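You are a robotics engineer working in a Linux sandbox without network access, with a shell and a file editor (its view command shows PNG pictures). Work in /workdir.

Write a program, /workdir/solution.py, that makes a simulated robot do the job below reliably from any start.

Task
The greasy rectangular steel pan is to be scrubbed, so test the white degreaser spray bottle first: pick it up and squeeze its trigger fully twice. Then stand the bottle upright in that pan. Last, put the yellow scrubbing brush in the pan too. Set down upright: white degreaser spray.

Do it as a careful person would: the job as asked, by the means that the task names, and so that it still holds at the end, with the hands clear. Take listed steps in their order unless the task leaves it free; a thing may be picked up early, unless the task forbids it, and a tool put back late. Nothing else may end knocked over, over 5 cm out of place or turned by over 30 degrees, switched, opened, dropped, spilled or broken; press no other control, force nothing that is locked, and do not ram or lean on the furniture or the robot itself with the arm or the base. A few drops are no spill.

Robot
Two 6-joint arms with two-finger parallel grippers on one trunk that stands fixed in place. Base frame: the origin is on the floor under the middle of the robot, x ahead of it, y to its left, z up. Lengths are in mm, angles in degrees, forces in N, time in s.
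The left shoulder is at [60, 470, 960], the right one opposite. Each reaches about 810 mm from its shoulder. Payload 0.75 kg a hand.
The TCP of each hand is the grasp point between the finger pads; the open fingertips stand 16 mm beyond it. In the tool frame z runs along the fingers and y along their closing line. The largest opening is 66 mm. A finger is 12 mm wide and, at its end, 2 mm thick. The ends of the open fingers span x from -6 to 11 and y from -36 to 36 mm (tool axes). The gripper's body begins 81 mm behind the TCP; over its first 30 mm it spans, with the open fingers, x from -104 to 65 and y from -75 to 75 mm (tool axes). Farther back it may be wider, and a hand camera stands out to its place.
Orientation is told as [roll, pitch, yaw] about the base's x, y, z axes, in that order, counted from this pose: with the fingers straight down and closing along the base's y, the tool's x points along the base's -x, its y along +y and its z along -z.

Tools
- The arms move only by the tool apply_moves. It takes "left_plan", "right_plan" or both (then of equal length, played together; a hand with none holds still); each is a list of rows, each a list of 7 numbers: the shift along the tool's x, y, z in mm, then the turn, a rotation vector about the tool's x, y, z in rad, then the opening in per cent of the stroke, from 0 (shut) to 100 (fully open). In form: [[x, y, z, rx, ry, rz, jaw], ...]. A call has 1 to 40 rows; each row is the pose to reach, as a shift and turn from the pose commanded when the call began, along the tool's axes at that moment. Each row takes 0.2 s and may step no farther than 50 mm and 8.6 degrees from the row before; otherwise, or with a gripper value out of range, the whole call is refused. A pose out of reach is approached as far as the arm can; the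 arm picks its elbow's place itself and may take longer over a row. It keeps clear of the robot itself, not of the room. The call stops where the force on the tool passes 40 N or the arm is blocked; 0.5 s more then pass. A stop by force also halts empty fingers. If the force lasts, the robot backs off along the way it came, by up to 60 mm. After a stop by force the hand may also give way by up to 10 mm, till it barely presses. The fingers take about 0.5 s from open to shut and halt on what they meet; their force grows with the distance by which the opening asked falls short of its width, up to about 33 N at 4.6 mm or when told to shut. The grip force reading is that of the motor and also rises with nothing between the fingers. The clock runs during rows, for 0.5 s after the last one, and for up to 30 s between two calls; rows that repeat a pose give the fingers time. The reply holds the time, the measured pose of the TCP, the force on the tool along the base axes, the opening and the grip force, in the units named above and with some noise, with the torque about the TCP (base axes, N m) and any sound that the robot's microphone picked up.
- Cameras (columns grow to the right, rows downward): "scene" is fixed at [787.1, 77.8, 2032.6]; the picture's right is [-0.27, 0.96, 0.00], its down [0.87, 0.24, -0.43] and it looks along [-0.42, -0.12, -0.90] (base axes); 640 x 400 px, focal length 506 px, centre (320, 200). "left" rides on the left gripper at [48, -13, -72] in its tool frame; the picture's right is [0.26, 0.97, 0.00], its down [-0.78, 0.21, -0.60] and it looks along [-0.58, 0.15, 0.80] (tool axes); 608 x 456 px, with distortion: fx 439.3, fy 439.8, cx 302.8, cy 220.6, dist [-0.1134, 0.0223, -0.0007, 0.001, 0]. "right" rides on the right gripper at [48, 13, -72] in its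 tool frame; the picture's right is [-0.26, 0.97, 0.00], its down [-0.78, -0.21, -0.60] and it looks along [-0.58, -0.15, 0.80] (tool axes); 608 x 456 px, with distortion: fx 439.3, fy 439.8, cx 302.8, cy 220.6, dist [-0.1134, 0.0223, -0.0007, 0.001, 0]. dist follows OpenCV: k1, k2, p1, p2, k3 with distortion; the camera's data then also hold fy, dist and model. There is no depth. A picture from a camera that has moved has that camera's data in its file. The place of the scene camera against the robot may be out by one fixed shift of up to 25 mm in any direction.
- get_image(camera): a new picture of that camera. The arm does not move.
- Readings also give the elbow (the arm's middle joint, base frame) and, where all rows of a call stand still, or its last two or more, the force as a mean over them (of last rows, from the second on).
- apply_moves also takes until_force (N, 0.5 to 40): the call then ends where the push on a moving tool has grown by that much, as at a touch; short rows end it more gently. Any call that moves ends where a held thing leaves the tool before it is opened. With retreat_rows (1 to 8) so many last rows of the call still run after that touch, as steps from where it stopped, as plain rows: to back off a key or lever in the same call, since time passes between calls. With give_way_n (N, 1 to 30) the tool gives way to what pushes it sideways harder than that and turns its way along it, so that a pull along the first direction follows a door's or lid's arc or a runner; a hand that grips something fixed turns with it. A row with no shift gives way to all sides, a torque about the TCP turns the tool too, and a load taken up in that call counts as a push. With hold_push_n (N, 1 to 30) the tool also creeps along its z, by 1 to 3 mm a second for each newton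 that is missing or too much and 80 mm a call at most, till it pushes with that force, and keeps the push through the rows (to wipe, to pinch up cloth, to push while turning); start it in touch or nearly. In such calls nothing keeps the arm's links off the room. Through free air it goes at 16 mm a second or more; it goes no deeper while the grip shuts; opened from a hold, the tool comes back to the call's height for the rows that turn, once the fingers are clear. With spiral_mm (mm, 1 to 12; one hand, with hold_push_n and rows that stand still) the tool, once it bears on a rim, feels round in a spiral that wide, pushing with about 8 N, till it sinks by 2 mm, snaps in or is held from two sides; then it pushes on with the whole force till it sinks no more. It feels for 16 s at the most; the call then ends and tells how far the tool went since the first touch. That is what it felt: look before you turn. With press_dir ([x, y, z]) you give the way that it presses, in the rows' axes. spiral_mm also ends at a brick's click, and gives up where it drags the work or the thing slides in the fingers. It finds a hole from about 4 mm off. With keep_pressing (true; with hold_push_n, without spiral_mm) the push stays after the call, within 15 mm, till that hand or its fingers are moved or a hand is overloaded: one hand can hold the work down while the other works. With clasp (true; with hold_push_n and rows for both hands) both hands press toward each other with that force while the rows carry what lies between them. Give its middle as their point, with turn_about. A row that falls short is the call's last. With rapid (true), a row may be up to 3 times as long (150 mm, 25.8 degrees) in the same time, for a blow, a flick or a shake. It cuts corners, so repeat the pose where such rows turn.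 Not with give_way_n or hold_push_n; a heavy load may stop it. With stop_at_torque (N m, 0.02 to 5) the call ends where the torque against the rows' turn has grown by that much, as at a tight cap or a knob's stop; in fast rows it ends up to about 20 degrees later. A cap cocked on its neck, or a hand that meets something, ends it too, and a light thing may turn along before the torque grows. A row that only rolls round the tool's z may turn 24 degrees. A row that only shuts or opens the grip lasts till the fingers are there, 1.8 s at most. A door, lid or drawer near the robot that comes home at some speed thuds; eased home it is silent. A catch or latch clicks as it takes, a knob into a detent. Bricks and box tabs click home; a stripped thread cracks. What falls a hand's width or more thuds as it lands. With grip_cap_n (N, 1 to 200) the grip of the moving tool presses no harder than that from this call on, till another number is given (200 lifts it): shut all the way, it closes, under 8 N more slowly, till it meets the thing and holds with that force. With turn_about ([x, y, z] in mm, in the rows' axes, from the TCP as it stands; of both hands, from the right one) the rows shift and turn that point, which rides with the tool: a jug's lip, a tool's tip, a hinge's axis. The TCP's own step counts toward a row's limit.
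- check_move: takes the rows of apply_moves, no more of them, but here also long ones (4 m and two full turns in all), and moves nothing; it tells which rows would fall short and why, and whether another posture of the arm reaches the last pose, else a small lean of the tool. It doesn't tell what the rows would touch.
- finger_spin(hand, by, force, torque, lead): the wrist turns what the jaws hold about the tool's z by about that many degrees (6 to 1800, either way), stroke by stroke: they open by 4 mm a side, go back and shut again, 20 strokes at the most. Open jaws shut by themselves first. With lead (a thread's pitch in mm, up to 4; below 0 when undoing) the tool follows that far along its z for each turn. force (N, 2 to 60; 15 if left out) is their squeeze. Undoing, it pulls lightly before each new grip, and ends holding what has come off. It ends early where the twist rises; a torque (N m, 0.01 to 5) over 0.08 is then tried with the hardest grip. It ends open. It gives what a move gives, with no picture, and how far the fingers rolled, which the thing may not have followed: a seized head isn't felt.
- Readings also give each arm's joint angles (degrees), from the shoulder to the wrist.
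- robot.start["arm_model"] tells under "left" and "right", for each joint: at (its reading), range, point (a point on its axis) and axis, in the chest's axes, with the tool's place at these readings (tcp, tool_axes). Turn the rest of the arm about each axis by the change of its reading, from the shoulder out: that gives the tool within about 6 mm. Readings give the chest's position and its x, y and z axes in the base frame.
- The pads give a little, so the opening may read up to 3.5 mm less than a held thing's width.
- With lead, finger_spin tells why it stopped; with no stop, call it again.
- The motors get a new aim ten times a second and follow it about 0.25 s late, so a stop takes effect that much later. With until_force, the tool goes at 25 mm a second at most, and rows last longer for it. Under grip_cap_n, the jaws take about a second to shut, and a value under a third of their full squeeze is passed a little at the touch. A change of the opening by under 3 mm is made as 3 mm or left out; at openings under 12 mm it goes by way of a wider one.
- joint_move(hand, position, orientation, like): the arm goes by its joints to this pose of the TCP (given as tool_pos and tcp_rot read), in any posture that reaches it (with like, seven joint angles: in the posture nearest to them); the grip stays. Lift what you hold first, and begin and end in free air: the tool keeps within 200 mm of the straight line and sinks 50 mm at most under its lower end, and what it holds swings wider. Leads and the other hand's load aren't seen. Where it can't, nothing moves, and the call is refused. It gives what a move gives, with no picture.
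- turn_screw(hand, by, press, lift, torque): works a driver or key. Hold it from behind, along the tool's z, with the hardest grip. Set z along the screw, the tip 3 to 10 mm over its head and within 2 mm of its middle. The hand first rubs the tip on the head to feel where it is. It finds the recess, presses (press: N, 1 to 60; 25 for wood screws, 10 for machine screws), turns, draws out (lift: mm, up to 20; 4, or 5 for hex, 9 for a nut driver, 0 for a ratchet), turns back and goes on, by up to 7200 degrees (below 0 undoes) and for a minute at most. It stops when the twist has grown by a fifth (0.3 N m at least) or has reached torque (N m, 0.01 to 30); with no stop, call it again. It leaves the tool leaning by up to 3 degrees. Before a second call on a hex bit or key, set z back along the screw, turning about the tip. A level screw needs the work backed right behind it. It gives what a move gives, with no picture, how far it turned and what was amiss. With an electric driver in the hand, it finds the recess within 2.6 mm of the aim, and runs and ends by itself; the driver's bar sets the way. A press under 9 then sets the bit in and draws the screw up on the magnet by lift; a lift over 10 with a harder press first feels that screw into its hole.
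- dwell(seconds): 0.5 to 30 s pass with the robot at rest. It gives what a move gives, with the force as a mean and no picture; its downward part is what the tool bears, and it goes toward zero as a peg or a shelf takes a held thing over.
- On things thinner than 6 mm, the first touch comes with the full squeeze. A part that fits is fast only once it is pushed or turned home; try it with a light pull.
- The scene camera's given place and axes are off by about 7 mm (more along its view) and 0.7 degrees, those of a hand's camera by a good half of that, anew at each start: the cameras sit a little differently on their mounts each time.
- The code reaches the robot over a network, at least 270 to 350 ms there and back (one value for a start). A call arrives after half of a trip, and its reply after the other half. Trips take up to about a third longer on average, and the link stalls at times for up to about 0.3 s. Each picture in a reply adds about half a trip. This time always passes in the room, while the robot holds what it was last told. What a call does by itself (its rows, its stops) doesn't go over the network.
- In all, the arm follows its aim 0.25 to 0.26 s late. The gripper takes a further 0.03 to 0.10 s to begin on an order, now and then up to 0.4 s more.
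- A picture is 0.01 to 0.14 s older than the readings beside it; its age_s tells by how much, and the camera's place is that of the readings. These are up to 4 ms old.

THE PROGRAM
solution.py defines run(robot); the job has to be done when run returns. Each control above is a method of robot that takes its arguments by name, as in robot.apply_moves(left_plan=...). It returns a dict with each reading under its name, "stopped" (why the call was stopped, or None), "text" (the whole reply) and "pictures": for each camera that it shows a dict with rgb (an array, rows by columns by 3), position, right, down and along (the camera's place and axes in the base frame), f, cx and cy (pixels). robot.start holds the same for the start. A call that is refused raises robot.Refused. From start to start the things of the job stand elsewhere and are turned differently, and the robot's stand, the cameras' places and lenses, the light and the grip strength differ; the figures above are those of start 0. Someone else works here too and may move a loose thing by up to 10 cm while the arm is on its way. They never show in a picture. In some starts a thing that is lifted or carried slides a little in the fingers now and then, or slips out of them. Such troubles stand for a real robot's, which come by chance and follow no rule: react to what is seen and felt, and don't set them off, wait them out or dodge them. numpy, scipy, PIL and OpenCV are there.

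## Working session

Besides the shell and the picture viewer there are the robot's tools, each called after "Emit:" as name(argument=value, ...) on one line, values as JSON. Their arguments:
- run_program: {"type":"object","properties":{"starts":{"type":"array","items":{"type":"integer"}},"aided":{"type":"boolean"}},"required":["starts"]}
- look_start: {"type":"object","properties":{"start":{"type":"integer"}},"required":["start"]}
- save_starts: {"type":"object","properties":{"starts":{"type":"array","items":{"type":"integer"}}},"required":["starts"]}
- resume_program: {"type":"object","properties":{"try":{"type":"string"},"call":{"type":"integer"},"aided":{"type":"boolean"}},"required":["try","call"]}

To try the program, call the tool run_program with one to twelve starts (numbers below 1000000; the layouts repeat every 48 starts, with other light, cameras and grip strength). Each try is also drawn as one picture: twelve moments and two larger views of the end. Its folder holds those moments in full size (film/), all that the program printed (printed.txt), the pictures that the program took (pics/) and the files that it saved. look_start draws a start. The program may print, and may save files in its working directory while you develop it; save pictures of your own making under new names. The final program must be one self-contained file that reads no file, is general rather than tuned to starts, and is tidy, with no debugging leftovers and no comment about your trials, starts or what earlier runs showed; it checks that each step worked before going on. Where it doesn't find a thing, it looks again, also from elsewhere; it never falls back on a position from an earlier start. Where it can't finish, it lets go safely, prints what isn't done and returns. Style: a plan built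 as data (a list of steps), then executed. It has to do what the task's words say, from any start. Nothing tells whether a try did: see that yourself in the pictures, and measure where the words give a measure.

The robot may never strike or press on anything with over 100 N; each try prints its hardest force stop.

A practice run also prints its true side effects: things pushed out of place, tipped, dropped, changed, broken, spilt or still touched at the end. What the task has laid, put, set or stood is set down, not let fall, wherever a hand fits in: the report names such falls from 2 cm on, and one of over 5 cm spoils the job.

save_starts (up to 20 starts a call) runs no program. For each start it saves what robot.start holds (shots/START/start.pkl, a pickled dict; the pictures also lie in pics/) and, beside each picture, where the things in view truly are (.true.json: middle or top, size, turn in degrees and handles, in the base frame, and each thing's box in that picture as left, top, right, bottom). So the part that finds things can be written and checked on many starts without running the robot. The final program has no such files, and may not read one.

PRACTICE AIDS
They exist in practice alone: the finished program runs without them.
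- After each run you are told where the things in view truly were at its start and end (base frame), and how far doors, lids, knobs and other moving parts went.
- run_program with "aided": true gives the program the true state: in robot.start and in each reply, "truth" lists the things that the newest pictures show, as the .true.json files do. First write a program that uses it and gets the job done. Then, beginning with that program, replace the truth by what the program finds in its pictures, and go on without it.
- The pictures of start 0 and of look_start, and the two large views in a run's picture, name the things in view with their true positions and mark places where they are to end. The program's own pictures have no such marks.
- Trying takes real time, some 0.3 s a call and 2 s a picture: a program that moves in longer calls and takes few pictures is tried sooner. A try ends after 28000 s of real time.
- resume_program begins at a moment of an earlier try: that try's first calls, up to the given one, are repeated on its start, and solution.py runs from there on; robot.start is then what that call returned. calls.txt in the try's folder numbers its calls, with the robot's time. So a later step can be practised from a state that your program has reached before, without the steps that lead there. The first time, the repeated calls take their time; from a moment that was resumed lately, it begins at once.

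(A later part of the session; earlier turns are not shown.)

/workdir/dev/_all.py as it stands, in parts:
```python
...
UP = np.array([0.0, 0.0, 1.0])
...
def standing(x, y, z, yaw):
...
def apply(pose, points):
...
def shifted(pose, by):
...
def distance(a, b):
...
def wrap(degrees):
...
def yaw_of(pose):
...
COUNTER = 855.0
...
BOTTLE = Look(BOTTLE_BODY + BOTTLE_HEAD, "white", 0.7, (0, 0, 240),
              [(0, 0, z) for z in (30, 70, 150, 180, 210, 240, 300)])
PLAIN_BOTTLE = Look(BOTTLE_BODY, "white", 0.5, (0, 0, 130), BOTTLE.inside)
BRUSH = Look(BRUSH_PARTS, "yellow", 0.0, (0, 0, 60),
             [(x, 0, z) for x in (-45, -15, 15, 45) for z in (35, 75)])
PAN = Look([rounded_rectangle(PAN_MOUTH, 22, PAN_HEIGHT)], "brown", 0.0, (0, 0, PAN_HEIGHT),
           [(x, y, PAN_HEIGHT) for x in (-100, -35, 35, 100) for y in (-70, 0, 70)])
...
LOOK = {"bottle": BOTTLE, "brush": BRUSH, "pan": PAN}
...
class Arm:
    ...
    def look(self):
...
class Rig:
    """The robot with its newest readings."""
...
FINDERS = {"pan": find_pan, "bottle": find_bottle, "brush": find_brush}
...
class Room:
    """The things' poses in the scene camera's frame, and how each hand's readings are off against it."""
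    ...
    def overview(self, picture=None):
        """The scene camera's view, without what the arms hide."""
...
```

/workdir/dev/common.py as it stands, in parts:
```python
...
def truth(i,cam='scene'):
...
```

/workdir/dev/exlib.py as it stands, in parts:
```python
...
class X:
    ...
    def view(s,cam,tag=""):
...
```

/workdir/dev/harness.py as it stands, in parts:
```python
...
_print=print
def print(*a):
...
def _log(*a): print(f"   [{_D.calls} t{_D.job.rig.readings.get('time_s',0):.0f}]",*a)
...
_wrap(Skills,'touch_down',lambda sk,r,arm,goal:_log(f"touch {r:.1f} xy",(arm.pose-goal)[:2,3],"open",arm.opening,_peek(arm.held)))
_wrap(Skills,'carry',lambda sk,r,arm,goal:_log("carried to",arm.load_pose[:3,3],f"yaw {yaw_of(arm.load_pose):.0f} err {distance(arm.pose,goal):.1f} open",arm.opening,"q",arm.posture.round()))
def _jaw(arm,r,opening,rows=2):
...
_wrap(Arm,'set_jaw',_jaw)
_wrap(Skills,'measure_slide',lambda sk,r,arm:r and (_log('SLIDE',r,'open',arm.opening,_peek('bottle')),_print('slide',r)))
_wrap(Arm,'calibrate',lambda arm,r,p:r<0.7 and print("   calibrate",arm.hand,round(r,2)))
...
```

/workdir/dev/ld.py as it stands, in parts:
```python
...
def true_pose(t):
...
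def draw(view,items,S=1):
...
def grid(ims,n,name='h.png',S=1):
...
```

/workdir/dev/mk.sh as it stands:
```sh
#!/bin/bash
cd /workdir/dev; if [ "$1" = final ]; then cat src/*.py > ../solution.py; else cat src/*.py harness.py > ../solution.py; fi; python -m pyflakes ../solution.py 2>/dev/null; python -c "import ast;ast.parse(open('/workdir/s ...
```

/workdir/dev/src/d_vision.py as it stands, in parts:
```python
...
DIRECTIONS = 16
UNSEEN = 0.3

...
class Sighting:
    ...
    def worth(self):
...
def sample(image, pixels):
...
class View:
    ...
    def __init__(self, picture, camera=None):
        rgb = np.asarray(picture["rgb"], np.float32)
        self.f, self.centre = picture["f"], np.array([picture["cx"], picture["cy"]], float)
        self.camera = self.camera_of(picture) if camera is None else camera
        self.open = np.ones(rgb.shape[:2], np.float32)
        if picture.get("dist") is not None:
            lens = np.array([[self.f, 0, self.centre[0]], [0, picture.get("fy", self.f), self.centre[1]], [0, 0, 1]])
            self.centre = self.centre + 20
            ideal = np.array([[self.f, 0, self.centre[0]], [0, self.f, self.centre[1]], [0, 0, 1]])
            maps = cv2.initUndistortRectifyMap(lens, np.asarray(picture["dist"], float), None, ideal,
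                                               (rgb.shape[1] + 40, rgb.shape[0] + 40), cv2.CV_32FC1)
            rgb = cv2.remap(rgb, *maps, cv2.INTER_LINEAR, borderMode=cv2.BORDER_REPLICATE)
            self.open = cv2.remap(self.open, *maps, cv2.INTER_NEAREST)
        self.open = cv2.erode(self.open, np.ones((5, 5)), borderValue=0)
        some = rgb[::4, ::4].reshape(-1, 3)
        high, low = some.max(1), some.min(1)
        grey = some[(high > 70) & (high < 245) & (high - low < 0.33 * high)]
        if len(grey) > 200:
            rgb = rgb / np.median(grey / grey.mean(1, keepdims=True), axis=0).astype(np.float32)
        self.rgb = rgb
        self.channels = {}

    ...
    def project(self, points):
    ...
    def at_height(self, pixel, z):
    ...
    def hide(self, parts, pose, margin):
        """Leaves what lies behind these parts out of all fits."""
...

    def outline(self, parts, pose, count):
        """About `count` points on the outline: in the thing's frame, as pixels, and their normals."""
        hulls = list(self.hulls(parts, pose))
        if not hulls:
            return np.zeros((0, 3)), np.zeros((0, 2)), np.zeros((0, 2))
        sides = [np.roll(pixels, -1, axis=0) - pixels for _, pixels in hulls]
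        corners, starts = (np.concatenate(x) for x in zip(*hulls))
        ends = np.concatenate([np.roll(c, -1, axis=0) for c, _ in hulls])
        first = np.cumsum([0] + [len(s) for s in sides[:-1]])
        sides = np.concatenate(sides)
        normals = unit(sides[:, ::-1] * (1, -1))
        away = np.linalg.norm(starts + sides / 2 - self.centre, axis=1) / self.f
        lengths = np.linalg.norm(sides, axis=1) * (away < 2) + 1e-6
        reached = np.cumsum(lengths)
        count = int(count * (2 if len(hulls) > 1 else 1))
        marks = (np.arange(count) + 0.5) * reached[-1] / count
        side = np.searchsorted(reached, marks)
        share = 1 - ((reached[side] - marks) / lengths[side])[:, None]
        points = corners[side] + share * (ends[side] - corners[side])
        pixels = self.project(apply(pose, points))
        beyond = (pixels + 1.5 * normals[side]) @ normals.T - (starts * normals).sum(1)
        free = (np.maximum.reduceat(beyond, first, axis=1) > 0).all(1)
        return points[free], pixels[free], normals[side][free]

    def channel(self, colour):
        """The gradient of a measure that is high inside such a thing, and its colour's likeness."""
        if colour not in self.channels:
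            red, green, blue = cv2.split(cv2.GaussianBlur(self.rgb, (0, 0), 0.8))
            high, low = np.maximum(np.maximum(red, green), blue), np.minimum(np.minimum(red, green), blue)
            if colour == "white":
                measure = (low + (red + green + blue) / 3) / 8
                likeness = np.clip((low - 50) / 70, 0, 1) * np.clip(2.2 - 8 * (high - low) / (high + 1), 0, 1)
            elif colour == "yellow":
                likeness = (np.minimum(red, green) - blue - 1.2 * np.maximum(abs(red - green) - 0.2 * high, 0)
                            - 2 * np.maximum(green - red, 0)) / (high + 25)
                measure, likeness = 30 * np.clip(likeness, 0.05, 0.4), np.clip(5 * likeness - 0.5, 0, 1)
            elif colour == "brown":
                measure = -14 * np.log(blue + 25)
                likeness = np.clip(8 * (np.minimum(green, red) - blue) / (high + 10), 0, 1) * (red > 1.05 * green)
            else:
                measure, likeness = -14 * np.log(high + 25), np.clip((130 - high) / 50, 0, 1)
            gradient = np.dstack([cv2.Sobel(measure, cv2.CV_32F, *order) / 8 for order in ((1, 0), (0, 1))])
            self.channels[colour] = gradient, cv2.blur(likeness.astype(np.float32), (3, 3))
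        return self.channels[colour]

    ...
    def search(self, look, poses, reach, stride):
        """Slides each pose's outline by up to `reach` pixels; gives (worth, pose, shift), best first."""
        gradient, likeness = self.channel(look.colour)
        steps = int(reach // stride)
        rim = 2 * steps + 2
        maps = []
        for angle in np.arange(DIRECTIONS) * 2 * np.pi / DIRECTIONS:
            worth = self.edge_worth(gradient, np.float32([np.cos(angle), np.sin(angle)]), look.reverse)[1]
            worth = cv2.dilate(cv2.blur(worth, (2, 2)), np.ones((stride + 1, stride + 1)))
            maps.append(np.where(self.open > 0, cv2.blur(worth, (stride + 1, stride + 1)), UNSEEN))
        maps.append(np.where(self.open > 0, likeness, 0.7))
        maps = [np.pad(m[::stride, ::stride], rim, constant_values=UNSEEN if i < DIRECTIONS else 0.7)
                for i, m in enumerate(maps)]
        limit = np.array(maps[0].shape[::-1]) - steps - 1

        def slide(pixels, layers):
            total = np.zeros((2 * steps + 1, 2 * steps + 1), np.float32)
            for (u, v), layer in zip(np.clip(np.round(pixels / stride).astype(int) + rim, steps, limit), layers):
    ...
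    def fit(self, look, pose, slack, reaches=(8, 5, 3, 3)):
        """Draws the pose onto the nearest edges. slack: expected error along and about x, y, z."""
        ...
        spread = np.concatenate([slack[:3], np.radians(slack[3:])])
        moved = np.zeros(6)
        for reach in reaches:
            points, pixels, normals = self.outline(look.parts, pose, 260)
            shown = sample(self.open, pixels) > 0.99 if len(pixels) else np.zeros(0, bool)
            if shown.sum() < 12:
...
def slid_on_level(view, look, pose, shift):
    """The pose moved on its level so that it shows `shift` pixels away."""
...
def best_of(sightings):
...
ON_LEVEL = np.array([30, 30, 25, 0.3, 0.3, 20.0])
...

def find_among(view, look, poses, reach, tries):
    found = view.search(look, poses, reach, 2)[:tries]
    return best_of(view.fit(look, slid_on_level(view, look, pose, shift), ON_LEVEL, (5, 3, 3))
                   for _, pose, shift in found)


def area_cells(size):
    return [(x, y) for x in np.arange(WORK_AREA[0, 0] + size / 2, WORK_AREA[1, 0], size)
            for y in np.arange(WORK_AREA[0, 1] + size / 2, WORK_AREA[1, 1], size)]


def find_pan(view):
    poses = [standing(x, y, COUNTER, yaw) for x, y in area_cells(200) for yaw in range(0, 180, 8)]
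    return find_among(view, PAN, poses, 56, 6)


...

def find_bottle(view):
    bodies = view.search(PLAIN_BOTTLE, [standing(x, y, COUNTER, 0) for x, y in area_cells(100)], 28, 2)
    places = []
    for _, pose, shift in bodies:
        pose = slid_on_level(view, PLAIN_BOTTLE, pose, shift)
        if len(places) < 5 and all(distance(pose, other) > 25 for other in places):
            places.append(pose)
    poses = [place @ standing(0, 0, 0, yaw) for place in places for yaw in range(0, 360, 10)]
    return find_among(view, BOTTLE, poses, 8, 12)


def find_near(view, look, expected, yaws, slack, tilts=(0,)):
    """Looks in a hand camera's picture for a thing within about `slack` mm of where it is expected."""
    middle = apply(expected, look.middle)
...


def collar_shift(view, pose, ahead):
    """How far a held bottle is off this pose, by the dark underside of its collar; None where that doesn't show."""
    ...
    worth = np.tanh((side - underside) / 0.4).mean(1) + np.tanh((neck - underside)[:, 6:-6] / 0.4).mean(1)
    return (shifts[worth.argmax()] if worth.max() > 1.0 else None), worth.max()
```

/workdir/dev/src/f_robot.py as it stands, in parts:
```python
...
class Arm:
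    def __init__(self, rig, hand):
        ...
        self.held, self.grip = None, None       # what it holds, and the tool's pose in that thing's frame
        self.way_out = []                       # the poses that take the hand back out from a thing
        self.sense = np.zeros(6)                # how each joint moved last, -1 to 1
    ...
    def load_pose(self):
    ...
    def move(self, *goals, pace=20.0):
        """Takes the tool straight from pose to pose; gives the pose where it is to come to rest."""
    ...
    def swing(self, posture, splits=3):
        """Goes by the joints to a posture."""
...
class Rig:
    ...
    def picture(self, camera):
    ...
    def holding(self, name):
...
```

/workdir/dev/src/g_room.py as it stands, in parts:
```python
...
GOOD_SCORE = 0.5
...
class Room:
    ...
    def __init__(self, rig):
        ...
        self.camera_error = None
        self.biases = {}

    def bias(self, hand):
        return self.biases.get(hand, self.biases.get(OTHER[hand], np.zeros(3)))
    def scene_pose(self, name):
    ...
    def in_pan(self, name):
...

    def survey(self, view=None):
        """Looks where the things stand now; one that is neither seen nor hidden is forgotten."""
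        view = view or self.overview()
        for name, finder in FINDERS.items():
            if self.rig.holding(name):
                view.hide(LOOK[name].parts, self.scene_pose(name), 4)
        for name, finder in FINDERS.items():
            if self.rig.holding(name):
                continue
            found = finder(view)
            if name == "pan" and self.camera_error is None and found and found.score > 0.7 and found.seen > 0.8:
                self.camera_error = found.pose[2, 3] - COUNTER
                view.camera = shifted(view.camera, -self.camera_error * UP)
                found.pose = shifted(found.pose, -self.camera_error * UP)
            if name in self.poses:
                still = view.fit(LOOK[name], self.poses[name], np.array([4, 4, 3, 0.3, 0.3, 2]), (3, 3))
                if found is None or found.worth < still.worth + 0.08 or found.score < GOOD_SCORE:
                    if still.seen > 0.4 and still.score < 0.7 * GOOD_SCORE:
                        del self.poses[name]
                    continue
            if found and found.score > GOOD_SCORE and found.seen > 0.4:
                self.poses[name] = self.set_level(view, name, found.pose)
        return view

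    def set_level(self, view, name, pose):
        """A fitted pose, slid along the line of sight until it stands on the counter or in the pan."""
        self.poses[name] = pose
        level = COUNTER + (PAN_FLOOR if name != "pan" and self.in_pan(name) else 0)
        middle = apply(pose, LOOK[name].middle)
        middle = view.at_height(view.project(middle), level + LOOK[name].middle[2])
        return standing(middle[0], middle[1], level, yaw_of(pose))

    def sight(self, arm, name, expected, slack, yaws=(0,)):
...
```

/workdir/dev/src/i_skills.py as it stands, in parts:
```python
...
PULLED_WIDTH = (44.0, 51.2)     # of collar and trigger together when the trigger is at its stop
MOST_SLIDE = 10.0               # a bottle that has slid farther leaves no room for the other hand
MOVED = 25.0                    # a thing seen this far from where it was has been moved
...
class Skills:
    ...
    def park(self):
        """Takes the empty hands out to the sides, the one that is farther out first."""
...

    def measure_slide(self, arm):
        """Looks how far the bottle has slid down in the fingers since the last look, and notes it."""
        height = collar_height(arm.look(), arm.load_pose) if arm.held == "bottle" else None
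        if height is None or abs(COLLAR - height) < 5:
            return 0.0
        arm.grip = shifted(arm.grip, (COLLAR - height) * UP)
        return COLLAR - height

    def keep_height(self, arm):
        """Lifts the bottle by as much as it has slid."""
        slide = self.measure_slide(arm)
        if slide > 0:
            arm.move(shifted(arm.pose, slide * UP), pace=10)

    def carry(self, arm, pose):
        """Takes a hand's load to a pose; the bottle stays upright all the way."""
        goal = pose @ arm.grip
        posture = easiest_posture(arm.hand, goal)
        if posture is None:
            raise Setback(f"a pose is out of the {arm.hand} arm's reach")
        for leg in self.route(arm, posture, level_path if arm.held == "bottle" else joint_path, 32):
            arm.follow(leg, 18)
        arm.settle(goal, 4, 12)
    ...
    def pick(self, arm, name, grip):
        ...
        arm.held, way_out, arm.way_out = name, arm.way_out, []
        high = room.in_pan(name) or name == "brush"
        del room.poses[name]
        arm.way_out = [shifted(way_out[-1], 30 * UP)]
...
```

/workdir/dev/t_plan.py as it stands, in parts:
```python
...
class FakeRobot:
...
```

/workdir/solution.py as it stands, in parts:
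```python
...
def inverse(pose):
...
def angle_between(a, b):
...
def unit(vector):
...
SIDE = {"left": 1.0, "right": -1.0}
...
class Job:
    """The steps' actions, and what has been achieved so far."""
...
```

```bash
cd /workdir/dev; python - <<'E'
def sub(f,a,b,n=1):
    s=open(f).read(); assert a in s,(f,a); open(f,'w').write(s.replace(a,b) if n==0 else s.replace(a,b,n))
f='src/d_vision.py'
sub(f,"        some = rgb[::4, ::4].reshape(-1, 3)\n","        self.glare = cv2.erode((rgb.min(2) > 244).astype(np.float32), np.ones((3, 3)))\n        some = rgb[::4, ::4].reshape(-1, 3)\n")
sub(f,'''    def outline(self, parts, pose, count):''','''    def telling(self, look):
        """Where an edge of such a thing would show: a white one's doesn't in glare."""
        return self.open * (1 - self.glare) if look.colour == "white" else self.open

    def outline(self, parts, pose, count):''')
sub(f,"        maps = []\n","        maps, telling = [], self.telling(look)\n")
sub(f,"maps.append(np.where(self.open > 0, cv2.blur(worth","maps.append(np.where(telling > 0, cv2.blur(worth")
sub(f,"        moved = np.zeros(6)\n","        moved, telling = np.zeros(6), self.telling(look)\n")
sub(f,"shown = sample(self.open, pixels) > 0.99","shown = sample(telling, pixels) > 0.99")
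sub(f,"    return (shifts[worth.argmax()] if worth.max() > 1.0 else None), worth.max()","    return shifts[worth.argmax()] if worth.max() > 1.1 else None")
E
cat > t_scene.py <<'E'
from t_plan import *
def evaluate(i):
    rig=Rig(FakeRobot(i)); room=Room(rig); v=room.overview(rig.robot.start['pictures']['scene']); T=truth(i); out={}
    for f,n,look,m in((find_pan,'steam pan',PAN,180),(find_bottle,'white degreaser spray',BOTTLE,360),(find_brush,'scrubbing brush',BRUSH,360)):
        s=f(v)
        if s is None or n not in T: out[n]=None; continue
        tp=true_pose(T[n]); c=apply(tp,look.middle); e=v.at_height(v.project(apply(s.pose,look.middle)),c[2])-c
        out[n]=(e[:2],(yaw_of(s.pose)-yaw_of(tp)+m/2)%m-m/2,s.score,s.seen,s.colour)
    return out
if __name__=='__main__':
    from multiprocessing import Pool
    cv2.setNumThreads(1)
    S=eval(sys.argv[1]) if len(sys.argv)>1 else list(range(48))+list(range(1000,1060))
    R=Pool(2).map(evaluate,S); sc={}
    for i,o in zip(S,R):
        com=np.median([x[0] for x in o.values() if x],axis=0)
        for n,x in o.items():
            if x is None: print(i,n,'none'); continue
            bad=np.linalg.norm(x[0]-com)>14 or abs(x[1])>12
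            if not bad: sc.setdefault(n,[]).append(x[2])
            if bad or x[2]<0.58 or x[3]<0.6: print(i,n[:7],'WRONG' if bad else '',(x[0]-com).round(),round(x[1]),'sc %.2f seen %.2f col %.2f'%x[2:])
    for n in sc: print(n,len(sc[n]),np.percentile(100*np.array(sc[n]),[0,5,25,50,95]))
E
time python t_scene.py
```

```text
0 steam p WRONG [  9. -15.] 0 sc 0.69 seen 1.00 col 1.00
2 steam p  [0. 3.] 0 sc 0.99 seen 0.52 col 1.00
12 scrubbi  [2. 3.] -1 sc 0.91 seen 0.54 col 1.00
13 scrubbi  [0. 1.] 1 sc 0.97 seen 0.57 col 1.00
15 scrubbi  [-4. -1.] 0 sc 0.95 seen 0.46 col 1.00
21 white d WRONG [122. 291.] 76 sc 0.58 seen 0.55 col 1.00
28 scrubbi  [-1.  0.] 2 sc 0.96 seen 0.19 col 1.00
30 steam p  [2. 1.] 0 sc 0.99 seen 0.58 col 1.00
34 steam p  [-1.  0.] 1 sc 0.97 seen 0.44 col 1.00
37 steam p  [-3.  2.] 1 sc 0.98 seen 0.44 col 1.00
39 scrubbi  [-2.  1.] 1 sc 0.97 seen 0.21 col 0.70
46 white d  [-2.  0.] -2 sc 0.41 seen 1.00 col 1.00
1001 steam p  [-1.  1.] 1 sc 0.97 seen 0.47 col 0.99
1002 white d  [2. 0.] 1 sc 0.94 seen 0.59 col 1.00
1004 scrubbi  [-1.  0.] 5 sc 0.90 seen 0.38 col 1.00
1009 scrubbi  [ 0. -3.] -2 sc 0.90 seen 0.46 col 1.00
1010 scrubbi  [0. 0.] -2 sc 0.93 seen 0.30 col 1.00
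1018 steam p WRONG [-12.   8.] -1 sc 0.65 seen 1.00 col 1.00
1030 scrubbi  [-2. -0.] 0 sc 0.87 seen 0.24 col 1.00
1033 scrubbi  [ 1. -5.] 0 sc 0.53 seen 1.00 col 0.38
1034 steam p WRONG [-15.  -2.] 1 sc 0.69 seen 1.00 col 1.00
1036 scrubbi  [-1.  0.] 0 sc 0.95 seen 0.45 col 1.00
1039 scrubbi  [0. 0.] 0 sc 0.97 seen 0.54 col 0.97
1041 white d WRONG [-122.  661.] -85 sc 0.52 seen 0.94 col 0.92
1042 steam p  [1. 3.] 0 sc 0.98 seen 0.41 col 1.00
1042 scrubbi  [-2.  0.] 0 sc 0.97 seen 0.41 col 1.00
1046 scrubbi  [ 0. -7.] 0 sc 0.88 seen 0.46 col 1.00
1048 steam p  [-10.   2.] 0 sc 0.49 seen 0.72 col 1.00
1055 steam p  [-2. -1.] 0 sc 0.98 seen 0.52 col 0.98
1057 steam p WRONG [  8. -14.] 0 sc 0.75 seen 0.90 col 1.00
1058 steam p  [1. 0.] -1 sc 0.98 seen 0.55 col 0.99
1058 scrubbi  [-1.  2.] 1 sc 0.94 seen 0.16 col 0.70
white degreaser spray 106 [41.5 66.3 80.8 87.9 93.2]
scrubbing brush 108 [53.1 82.3 89.8 92.9 96.7]
steam pan 104 [49.  94.3 98.2 98.9 99.2]
real	0m43.039s
user	1m20.209s
sys	0m2.070s
```

```bash
cd /workdir/dev; cat > t9.py <<'E'
from t_plan import *
ims=[]
for i,n in eval(sys.argv[1]):
    rig=Rig(FakeRobot(i)); room=Room(rig); v=room.overview(rig.robot.start['pictures']['scene']); T=truth(i)
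    s=FINDERS[n](v); tp=true_pose(T[{'pan':'steam pan','bottle':'white degreaser spray','brush':'scrubbing brush'}[n]])
    c=v.project(apply(tp,LOOK[n].middle)).astype(int); im=draw(v,[(LOOK[n].parts,s.pose)],2)
    im=np.pad(im,((400,400),(400,400),(0,0))); ims.append(im[2*c[1]+400-150:2*c[1]+400+170,2*c[0]+400-180:2*c[0]+400+180].copy())
    cv2.putText(ims[-1],str(i),(5,20),0,0.7,(255,0,0),2)
grid(ims,4)
E
python t9.py "[(0,'pan'),(1018,'pan'),(1034,'pan'),(1048,'pan'),(21,'bottle'),(46,'bottle'),(1041,'bottle'),(1033,'brush')]"
```

```text
(no output)
```

View /workdir/dev/h.png

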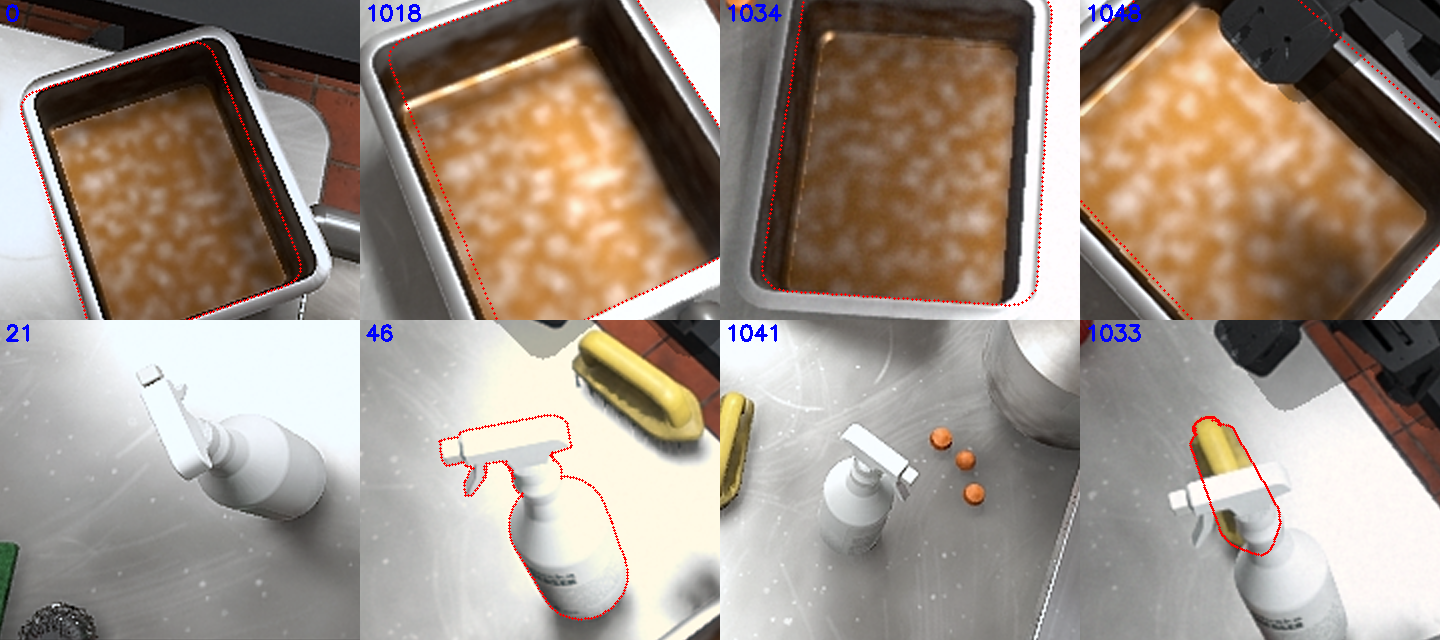

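```bash
cd /workdir/dev; python - <<'E'
def sub(f,a,b,n=1):
    s=open(f).read(); assert a in s,(f,a); open(f,'w').write(s.replace(a,b) if n==0 else s.replace(a,b,n))
f='src/d_vision.py'
sub(f,"        self.glare = cv2.erode((rgb.min(2) > 244).astype(np.float32), np.ones((3, 3)))\n        some = rgb[::4, ::4].reshape(-1, 3)\n",
"        some = rgb[::4, ::4].reshape(-1, 3)\n        brightest = np.maximum(np.percentile(some, 99, axis=0), 205)\n        self.glare = cv2.erode((cv2.blur(rgb, (2, 2)) > brightest - 7).all(2).astype(np.float32), np.ones((3, 3)))\n")
E
cat > t10.py <<'E'
from t_plan import *
def ev(i):
    rig=Rig(FakeRobot(i)); room=Room(rig); view=room.overview(rig.robot.start['pictures']['scene']); T=truth(i)
    e=(find_pan(view).pose-true_pose(T['steam pan']))[:3,3]; tp=shifted(true_pose(T['white degreaser spray']),e)
    bodies = view.search(PLAIN_BOTTLE, [standing(x, y, COUNTER, 0) for x, y in area_cells(100)], 28, 2)
    places=[];ws=[]
    for w, pose, shift in bodies:
        pose = slid_on_level(view, PLAIN_BOTTLE, pose, shift)
        if all(distance(pose, other) > 25 for other in places): places.append(pose); ws.append(w)
    d=[np.linalg.norm(view.project(apply(p,(0,0,130)))-view.project(apply(tp,(0,0,130)))) for p in places]; k=int(np.argmin(d))
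    s=view.fit(BOTTLE,tp,ON_LEVEL,(5,3,3))
    return i,k,d[k],ws[k],ws[0],s.score,s.seen,s.colour
if __name__=='__main__':
    from multiprocessing import Pool
    cv2.setNumThreads(1)
    for r in Pool(2).map(ev,list(range(48))+list(range(1000,1060))):
        if r[1]>0 or r[5]<0.65: print(r[:2],'%.1f w %.2f top %.2f fit %.2f seen %.2f col %.2f'%r[2:])
E
python t10.py
```

```text
(0, 3) 10.9 w 0.76 top 0.91 fit 0.46 seen 1.00 col 1.00
(11, 3) 5.3 w 0.79 top 0.82 fit 0.59 seen 0.92 col 1.00
(21, 0) 17.9 w 0.80 top 0.80 fit 0.59 seen 0.88 col 1.00
(35, 1) 9.5 w 0.93 top 0.98 fit 0.54 seen 1.00 col 1.00
(40, 4) 4.9 w 0.79 top 0.95 fit 0.65 seen 1.00 col 1.00
(46, 0) 6.9 w 0.78 top 0.78 fit 0.49 seen 0.68 col 1.00
(1010, 1) 4.3 w 0.89 top 1.00 fit 0.72 seen 0.92 col 1.00
(1018, 0) 3.9 w 1.12 top 1.12 fit 0.47 seen 0.99 col 1.00
(1033, 0) 1.8 w 0.84 top 0.84 fit 0.60 seen 1.00 col 1.00
(1034, 0) 8.1 w 1.09 top 1.09 fit 0.22 seen 0.96 col 1.00
(1037, 1) 1.3 w 0.86 top 0.87 fit 0.73 seen 1.00 col 1.00
(1038, 2) 4.7 w 0.84 top 0.86 fit 0.65 seen 1.00 col 1.00
(1040, 0) 1.3 w 0.87 top 0.87 fit 0.64 seen 1.00 col 1.00
(1041, 15) 12.6 w 0.77 top 0.93 fit 0.60 seen 1.00 col 1.00
(1048, 0) 7.8 w 0.95 top 0.95 fit 0.28 seen 0.98 col 1.00
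(1049, 1) 1.3 w 0.92 top 0.99 fit 0.72 seen 1.00 col 1.00
(1057, 0) 7.4 w 0.96 top 0.96 fit 0.21 seen 0.85 col 1.00
```

```bash
cd /workdir/dev; python - <<'E'
def sub(f,a,b,n=1):
    s=open(f).read(); assert a in s,(f,a); open(f,'w').write(s.replace(a,b) if n==0 else s.replace(a,b,n))
def cut(f,a,b,new):
    s=open(f).read(); i=s.index(a); j=s.index(b,i) if b else len(s); open(f,'w').write(s[:i]+new+s[j:])
f='src/d_vision.py'
cut(f,'def find_among','def area_cells','''def find_among(view, look, poses, reach, tries):
    """The best fit near one of some poses; from there, fits are begun anew a little to each side."""
    best = best_of(view.fit(look, slid_on_level(view, look, pose, shift), ON_LEVEL, (5, 3, 3))
                   for _, pose, shift in view.search(look, poses, reach, 2)[:tries])
    if best is not None and best.score < 0.85:
        nudges = [standing(x, y, 0, 0) for x, y in itertools.product((-15, 0, 15), repeat=2)]
        nudges += [standing(0, 0, 0, yaw) for yaw in (-12, 12)]
        best = best_of([best] + [view.fit(look, best.pose @ nudge, ON_LEVEL, (5, 3, 3)) for nudge in nudges])
    return best


''')
cut(f,'def find_bottle','def find_near','''def find_bottle(view):
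    cells = [standing(x, y, COUNTER, 0) for x, y in area_cells(100)]
    likely = [cell for _, cell, _ in view.search(PLAIN_BOTTLE, cells, 28, 2)[:30]]
    poses = [cell @ standing(0, 0, 0, yaw) for cell in likely for yaw in range(0, 360, 15)]
    return find_among(view, BOTTLE, poses, 28, 24)


''')
E
sed -i 's/^        s=f(v)$/        s=f(v)\n        if look is BOTTLE and s and s.score>0.5: v.hide(look.parts,s.pose,2)/' t_scene.py; time python t_scene.py | awk '$0~/WRONG|none|\[.*\]$/ || $(NF-4)<0.66'
```

```text
40 white d WRONG [ 93. 215.] 51 sc 0.58 seen 0.58 col 1.00
46 white d  [-2.  0.] -2 sc 0.57 seen 0.73 col 1.00
1038 white d WRONG [-92. 617.] -57 sc 0.45 seen 0.68 col 1.00
1041 white d WRONG [-116.  636.] -78 sc 0.52 seen 1.00 col 0.88
steam pan 108 [87.4 95.6 98.3 98.9 99.2]
white degreaser spray 105 [57.2 67.4 82.  87.9 93.3]
scrubbing brush 108 [60.3 87.2 90.1 93.  96.7]
real	1m16.299s
user	2m24.918s
sys	0m1.923s
```

```bash
cd /workdir/dev; python - <<'E'
def sub(f,a,b,n=1):
    s=open(f).read(); assert a in s,(f,a); open(f,'w').write(s.replace(a,b) if n==0 else s.replace(a,b,n))
f='src/d_vision.py'
sub(f,'''            maps.append(np.where(telling > 0, cv2.blur(worth, (stride + 1, stride + 1)), UNSEEN))
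''','''            maps.append(cv2.blur(worth, (stride + 1, stride + 1)))
        clutter = cv2.blur(np.mean(maps, axis=0), (7, 7))
        maps = [np.where(telling > 0, m - 0.8 * clutter, UNSEEN) for m in maps]
''')
sub(f,"UNSEEN = 0.3","UNSEEN = 0.15")
E
cat > t10.py <<'E'
from t_plan import *
def ev(i):
    rig=Rig(FakeRobot(i)); room=Room(rig); view=room.overview(rig.robot.start['pictures']['scene']); T=truth(i)
    e=(find_pan(view).pose-true_pose(T['steam pan']))[:3,3]; tp=shifted(true_pose(T['white degreaser spray']),e)
    cells = [standing(x, y, COUNTER, 0) for x, y in area_cells(100)]
    B=view.search(PLAIN_BOTTLE, cells, 28, 2); kb=int(np.argmin([distance(c,tp) for _,c,_ in B]))
    likely = [cell for _, cell, _ in B[:30]]
    F=view.search(BOTTLE,[cell @ standing(0, 0, 0, yaw) for cell in likely for yaw in range(0, 360, 15)],28,2)
    c=view.project(apply(tp,BOTTLE.middle))
    k=next((k for k,(w,p,s) in enumerate(F) if np.linalg.norm(view.project(apply(p,BOTTLE.middle))+s-c)<5 and abs(wrap(yaw_of(p)-yaw_of(tp)))<20),-1)
    wrong=max(w for (w,p,s) in F if np.linalg.norm(view.project(apply(p,BOTTLE.middle))+s-c)>25)
    s=view.fit(BOTTLE,tp,ON_LEVEL,(5,3,3))
    return i,kb,k,F[k][0],wrong,s.score,s.seen,s.colour
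if __name__=='__main__':
    from multiprocessing import Pool
    cv2.setNumThreads(1)
    for r in Pool(2).map(ev,[0,11,21,35,40,46,1010,1033,1037,1038,1040,1041,1049]):
        print(r[:3],'w %.2f wrong %.2f fit %.2f seen %.2f col %.2f'%r[3:])
E
python t10.py
```

```text
(0, 15, 68) w 0.54 wrong 0.73 fit 0.65 seen 1.00 col 1.00
(11, 6, 21) w 0.57 wrong 0.62 fit 0.59 seen 0.92 col 1.00
(21, 0, 4) w 0.56 wrong 0.57 fit 0.59 seen 0.88 col 1.00
(35, 1, 0) w 0.74 wrong 0.68 fit 0.81 seen 1.00 col 1.00
(40, 27, 131) w 0.55 wrong 0.65 fit 0.65 seen 1.00 col 1.00
(46, 1, 0) w 0.59 wrong 0.58 fit 0.49 seen 0.68 col 1.00
(1010, 2, 0) w 0.72 wrong 0.65 fit 0.72 seen 0.92 col 1.00
(1033, 1, 0) w 0.72 wrong 0.59 fit 0.60 seen 1.00 col 1.00
(1037, 3, 5) w 0.62 wrong 0.66 fit 0.73 seen 1.00 col 1.00
(1038, 7, -1) w 0.35 wrong 0.64 fit 0.65 seen 1.00 col 1.00
(1040, 0, 0) w 0.69 wrong 0.54 fit 0.64 seen 1.00 col 1.00
(1041, 8, 25) w 0.62 wrong 0.73 fit 0.61 seen 1.00 col 1.00
(1049, 9, 0) w 0.71 wrong 0.68 fit 0.72 seen 1.00 col 1.00
```

```bash
cd /workdir/dev; cat > t11.py <<'E'
from t_plan import *
ims=[]
for i in (0,40,1038,1041):
    rig=Rig(FakeRobot(i)); room=Room(rig); view=room.overview(rig.robot.start['pictures']['scene']); T=truth(i)
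    cells = [standing(x, y, COUNTER, 0) for x, y in area_cells(100)]
    likely = [cell for _, cell, _ in view.search(PLAIN_BOTTLE, cells, 28, 2)[:30]]
    F=view.search(BOTTLE,[cell @ standing(0, 0, 0, yaw) for cell in likely for yaw in range(0, 360, 15)],28,2)
    P=[]
    for w,p,s in F:
        p=slid_on_level(view,BOTTLE,p,s)
        if len(P)<4 and all(distance(p,q)>50 for q in P): P.append(p)
    ims.append(draw(view,[(BOTTLE.parts,p) for p in P]))
grid(ims,2)
E
python t11.py
```

```text
(no output)
```

View /workdir/dev/h.png

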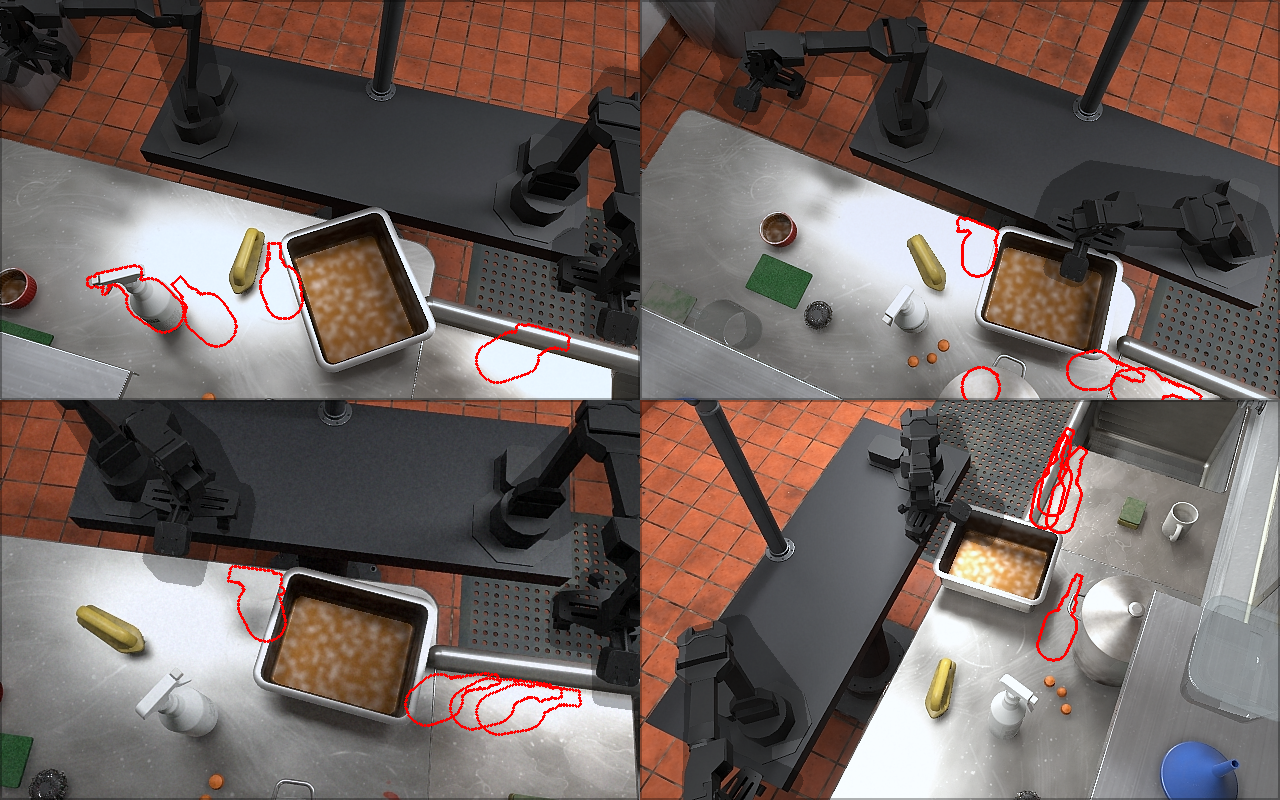

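```bash
cd /workdir/dev; python - <<'E'
def sub(f,a,b,n=1):
    s=open(f).read(); assert a in s,(f,a); open(f,'w').write(s.replace(a,b) if n==0 else s.replace(a,b,n))
f='src/d_vision.py'
sub(f,'''            self.channels[colour] = gradient,''','''            ramp = (cv2.GaussianBlur(gradient, (0, 0), 3) * gradient).sum(2) / ((gradient ** 2).sum(2) + 1e-6)
            gradient *= np.clip(1.25 * (1 - ramp), 0, 1)[..., None]
            self.channels[colour] = gradient,''')
E
python t10.py; sed -i 's/m - 0.8 \* clutter/m - 0.4 * clutter/' src/d_vision.py; python t10.py
```

```text
(0, 13, 26) w 0.55 wrong 0.61 fit 0.64 seen 1.00 col 1.00
(11, 49, -1) w 0.33 wrong 0.59 fit 0.12 seen 0.36 col 0.07
(21, 1, 1) w 0.58 wrong 0.56 fit 0.58 seen 0.88 col 1.00
(35, 0, 0) w 0.71 wrong 0.59 fit 0.80 seen 1.00 col 1.00
(40, 5, 6) w 0.59 wrong 0.62 fit 0.64 seen 1.00 col 1.00
(46, 0, 0) w 0.60 wrong 0.54 fit 0.57 seen 0.71 col 1.00
(1010, 0, 0) w 0.73 wrong 0.53 fit 0.72 seen 0.92 col 1.00
(1033, 0, 0) w 0.73 wrong 0.56 fit 0.59 seen 1.00 col 1.00
(1037, 1, 2) w 0.62 wrong 0.65 fit 0.72 seen 1.00 col 1.00
(1038, 1, 63) w 0.51 wrong 0.57 fit 0.65 seen 1.00 col 1.00
(1040, 0, 0) w 0.68 wrong 0.50 fit 0.63 seen 1.00 col 1.00
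(1041, 2, 15) w 0.63 wrong 0.72 fit 0.60 seen 1.00 col 1.00
(1049, 1, 0) w 0.71 wrong 0.62 fit 0.72 seen 1.00 col 1.00
(0, 5, 9) w 0.68 wrong 0.70 fit 0.64 seen 1.00 col 1.00
(11, 0, 0) w 0.70 wrong 0.64 fit 0.61 seen 0.84 col 1.00
(21, 1, 0) w 0.68 wrong 0.64 fit 0.58 seen 0.88 col 1.00
(35, 0, 0) w 0.84 wrong 0.65 fit 0.80 seen 1.00 col 1.00
(40, 2, 0) w 0.72 wrong 0.71 fit 0.64 seen 1.00 col 1.00
(46, 0, 0) w 0.68 wrong 0.59 fit 0.57 seen 0.71 col 1.00
(1010, 0, 0) w 0.87 wrong 0.65 fit 0.72 seen 0.92 col 1.00
(1033, 0, 0) w 0.86 wrong 0.63 fit 0.59 seen 1.00 col 1.00
(1037, 0, 0) w 0.74 wrong 0.72 fit 0.72 seen 1.00 col 1.00
(1038, 1, 45) w 0.62 wrong 0.65 fit 0.65 seen 1.00 col 1.00
(1040, 0, 0) w 0.80 wrong 0.55 fit 0.63 seen 1.00 col 1.00
(1041, 5, 16) w 0.77 wrong 0.86 fit 0.60 seen 1.00 col 1.00
(1049, 1, 0) w 0.84 wrong 0.70 fit 0.72 seen 1.00 col 1.00
```

```bash
cd /workdir/dev; python - <<'E'
def sub(f,a,b,n=1):
    s=open(f).read(); assert a in s,(f,a); open(f,'w').write(s.replace(a,b) if n==0 else s.replace(a,b,n))
f='src/d_vision.py'
sub(f,'''    best = best_of(view.fit(look, slid_on_level(view, look, pose, shift), ON_LEVEL, (5, 3, 3))
                   for _, pose, shift in view.search(look, poses, reach, 2)[:tries])
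''','''    starts = []
    for _, pose, shift in view.search(look, poses, reach, 2):
        pose = slid_on_level(view, look, pose, shift)
        if len(starts) < tries and sum(distance(pose, start) < 40 for start in starts) < 3:
            starts.append(pose)
    best = best_of(view.fit(look, start, ON_LEVEL, (5, 3, 3)) for start in starts)
''')
sub(f,'''            maps.append(cv2.blur(worth, (stride + 1, stride + 1)))
        clutter = cv2.blur(np.mean(maps, axis=0), (7, 7))
        maps = [np.where(telling > 0, m - 0.4 * clutter, UNSEEN) for m in maps]
''','''            maps.append(np.where(telling > 0, cv2.blur(worth, (stride + 1, stride + 1)), UNSEEN))
''')
sub(f,"UNSEEN = 0.15","UNSEEN = 0.25")
sub(f,"28, 2)[:30]]","28, 2)[:16]]")
sub(f,"return find_among(view, BOTTLE, poses, 28, 24)","return find_among(view, BOTTLE, poses, 28, 36)")
sub(f,"return find_among(view, PAN, poses, 56, 6)","return find_among(view, PAN, poses, 56, 9)")
E
time python t_scene.py | awk '$0~/WRONG|none|\[.*\]$/ || $(NF-4)<0.66'
```

```text
3 steam p WRONG [-154.  332.] 81 sc 0.76 seen 0.39 col 0.99
21 white d  [0. 1.] 2 sc 0.58 seen 0.93 col 1.00
46 white d  [-2.  0.] -2 sc 0.57 seen 0.72 col 1.00
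1038 white d WRONG [-113.  -44.] -78 sc 0.39 seen 0.57 col 1.00
steam pan 107 [88.9 96.1 98.1 98.7 99.2]
white degreaser spray 107 [56.5 64.2 81.4 86.9 92.7]
scrubbing brush 108 [58.7 85.3 89.1 91.8 95.5]
real	1m4.854s
user	2m2.315s
sys	0m2.009s
```

```bash
cd /workdir/dev; cat > t10.py <<'E'
from t_plan import *
def ev(i):
    rig=Rig(FakeRobot(i)); room=Room(rig); view=room.overview(rig.robot.start['pictures']['scene']); T=truth(i); tp=true_pose(T['steam pan'])
    F=view.search(PAN,[standing(x, y, COUNTER, yaw) for x, y in area_cells(200) for yaw in range(0, 180, 8)],56,2)
    F=[(w,slid_on_level(view,PAN,p,s)) for w,p,s in F]
    k=next((k for k,(w,p) in enumerate(F) if distance(p,tp)<60 and abs(wrap(2*(yaw_of(p)-yaw_of(tp))))<20),-1)
    wrong=max(w for w,p in F if distance(p,tp)>80)
    return i,k,F[k][0],wrong
if __name__=='__main__':
    from multiprocessing import Pool
    cv2.setNumThreads(1)
    for r in Pool(2).map(ev,list(range(48))+list(range(1000,1060))):
        if r[2]-r[3]<0.05: print(r[:2],'w %.2f wrong %.2f'%r[2:])
E
python t10.py
```

```text
(no output)
```

```bash
cd /workdir/dev; python - <<'E'
def sub(f,a,b,n=1):
    s=open(f).read(); assert a in s,(f,a); open(f,'w').write(s.replace(a,b) if n==0 else s.replace(a,b,n))
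def cut(f,a,b,new):
    s=open(f).read(); i=s.index(a); j=s.index(b,i) if b else len(s); open(f,'w').write(s[:i]+new+s[j:])
f='src/d_vision.py'
cut(f,'def find_among','def area_cells','''def likeliest(view, look, poses, reach, stride, count):
    """The best few results of a search, as poses, with no more than two at one place."""
    kept = []
    for _, pose, shift in view.search(look, poses, reach, stride):
        pose = slid_on_level(view, look, pose, shift)
        if len(kept) < count and sum(distance(pose, other) < 40 for other in kept) < 2:
            kept.append(pose)
    return kept


def find_among(view, look, poses, reach, count):
    """The best fit near one of some poses, after a coarse and a fine search."""
    rough = likeliest(view, look, poses, reach, 2, count)
    poses = [shifted(pose @ standing(0, 0, 0, yaw), up * UP) for pose in rough for yaw in range(-8, 9, 4)
             for up in ((-20, 0, 20) if look is PAN else (0,))]
    return best_of(view.fit(look, pose, ON_LEVEL, (4, 3, 3)) for pose in likeliest(view, look, poses, 14, 1, 8))


''')
sub(f,"return find_among(view, BOTTLE, poses, 28, 36)","return find_among(view, BOTTLE, poses, 28, 40)")
sub(f,"return find_among(view, PAN, poses, 56, 9)","return find_among(view, PAN, poses, 56, 4)")
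E
time python t_scene.py | awk '$0~/WRONG|none|\[.*\]$/ || $(NF-4)<0.66'
```

```text
21 white d  [0. 1.] 0 sc 0.57 seen 0.87 col 1.00
25 scrubbi WRONG [  0. -11.] 178 sc 0.70 seen 0.69 col 0.98
46 white d  [-2.  0.] -1 sc 0.57 seen 0.71 col 1.00
1002 white d WRONG [1. 0.] -39 sc 0.83 seen 0.68 col 1.00
1056 scrubbi  [ 0. -4.] -2 sc 0.55 seen 1.00 col 0.85
steam pan 108 [80.  94.9 98.2 98.7 99.2]
white degreaser spray 107 [56.9 62.5 79.6 86.8 92.3]
scrubbing brush 107 [55.2 84.4 88.8 91.5 95.6]
real	1m19.806s
user	2m29.702s
sys	0m3.873s
```

```bash
cd /workdir/dev; python - <<'E'
def sub(f,a,b,n=1):
    s=open(f).read(); assert a in s,(f,a); open(f,'w').write(s.replace(a,b) if n==0 else s.replace(a,b,n))
def cut(f,a,b,new):
    s=open(f).read(); i=s.index(a); j=s.index(b,i) if b else len(s); open(f,'w').write(s[:i]+new+s[j:])
f='src/d_vision.py'
sub(f,'''with no more than two at one place."""''','''with only a few at one place."""''')
sub(f,'''        if len(kept) < count and sum(distance(pose, other) < 40 for other in kept) < 2:
''','''        if len(kept) < count and sum(1 + (angle_between(pose, k) < 25) for k in kept if distance(pose, k) < 40) < 3:
''')
f='src/g_room.py'
cut(f,'    def survey(self','    def set_level','''    def survey(self, view=None):
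        """Looks where the things that are not in a hand stand now."""
        view = view or self.overview()
        for name in ("bottle", "brush"):
            if self.rig.holding(name):
                view.hide(LOOK[name].parts, self.scene_pose(name), 4)
        for name in FINDERS:
            if not self.rig.holding(name):
                self.locate(view, name)
                if name == "bottle" and name in self.poses:
                    view.hide(BOTTLE.parts, self.poses[name], 2)

    def locate(self, view, name):
        """Checks a thing at its last place, and else searches for it; one that has left that place is forgotten."""
        still = None
        if name in self.poses:
            still = view.fit(LOOK[name], self.poses[name], np.array([6, 6, 3, 0.3, 0.3, 3]), (4, 3, 3))
            if still.score > 0.72 and still.seen > 0.5:
                if still.seen > 0.8:
                    self.poses[name] = self.set_level(view, name, still.pose)
                return
        found = FINDERS[name](view)
        if found and found.score > GOOD_SCORE and found.seen > 0.4 and (not still or found.worth > still.worth + 0.08):
            if name == "pan" and self.camera_error is None and found.score > 0.8 and found.seen > 0.8:
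                self.camera_error = found.pose[2, 3] - COUNTER
                view.camera = shifted(view.camera, -self.camera_error * UP)
                found.pose = shifted(found.pose, -self.camera_error * UP)
            self.poses[name] = self.set_level(view, name, found.pose)
        elif still and still.seen > 0.4 and still.score < 0.7 * GOOD_SCORE and name not in self.seen_by_hand:
            del self.poses[name]

''')
sub(f,"        self.biases = {}\n","        self.biases = {}\n        self.seen_by_hand = set()       # things that only a hand's camera could find\n")
f='src/i_skills.py'
cut(f,'    def measure_slide','    def carry(','''    def measure_slide(self, arm):
        """Notes how the bottle has moved in the fingers since the last look; gives how far downward."""
        if arm.held != "bottle":
            return 0.0
        shift = collar_shift(arm.look(), arm.load_pose, unit(arm.pose[:3, 2] * (1, 1, 0)))
        if shift is None:
            return 0.0
        if arm.collar_error is None:
            arm.collar_error = shift @ arm.pose[:3, :3]
        shift = shift - arm.pose[:3, :3] @ arm.collar_error
        if np.linalg.norm(shift) < 6:
            return 0.0
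        arm.grip = inverse(shifted(arm.load_pose, shift)) @ arm.pose
        return -shift[2]

    def keep_height(self, arm):
        """Lifts the bottle by as much as it has slid."""
        slide = self.measure_slide(arm)
        if slide > 0:
            arm.move(shifted(arm.pose, slide * UP), pace=10)

''')
sub(f,"        high = room.in_pan(name) or name == \"brush\"\n","        arm.collar_error = None\n        self.measure_slide(arm)\n        high = room.in_pan(name) or name == \"brush\"\n")
sub(f,"MOST_SLIDE = 10.0 ","MOST_SLIDE = 13.0 ")
sub('src/f_robot.py',"        self.way_out = []   ","        self.collar_error = None                # what the camera makes of the collar's place in a fresh grip\n        self.way_out = []   ")
sub('harness.py',"lambda sk,r,arm,goal:_log(\"carried to\",arm.load_pose[:3,3],f\"yaw {yaw_of(arm.load_pose):.0f} err {distance(arm.pose,goal):.1f}","lambda sk,r,arm,goal:_log(\"carried to\",arm.load_pose[:3,3],f\"yaw {yaw_of(arm.load_pose):.0f} err {distance(arm.load_pose,goal):.1f}")
sub('harness.py',"_log('SLIDE',r,'open'","_log('SLIDE',r,'grip',arm.grip[:3,3],'open'")
sub('harness.py',"_print('slide',r)","_print('slide',round(r))")
E
cat >> harness.py <<'E'
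LOOKOUT=False
_beg=Job.begin
def _b(self):
    _beg(self)
    if LOOKOUT:
        self.room.survey()
        for h in SIDE:
            a=self.rig.arms[h]
            for w,b in ((15,100),(15,120),(45,120),(45,100)):
                a.swing(np.array([w,-25,62,0,b,0.])); self.rig.picture(h)
            self.skills.park()
Job.begin=_b
E
./mk.sh; sed -i 's/^LOOKOUT=False/LOOKOUT=True/' ../solution.py
```

```text
(no output)
```

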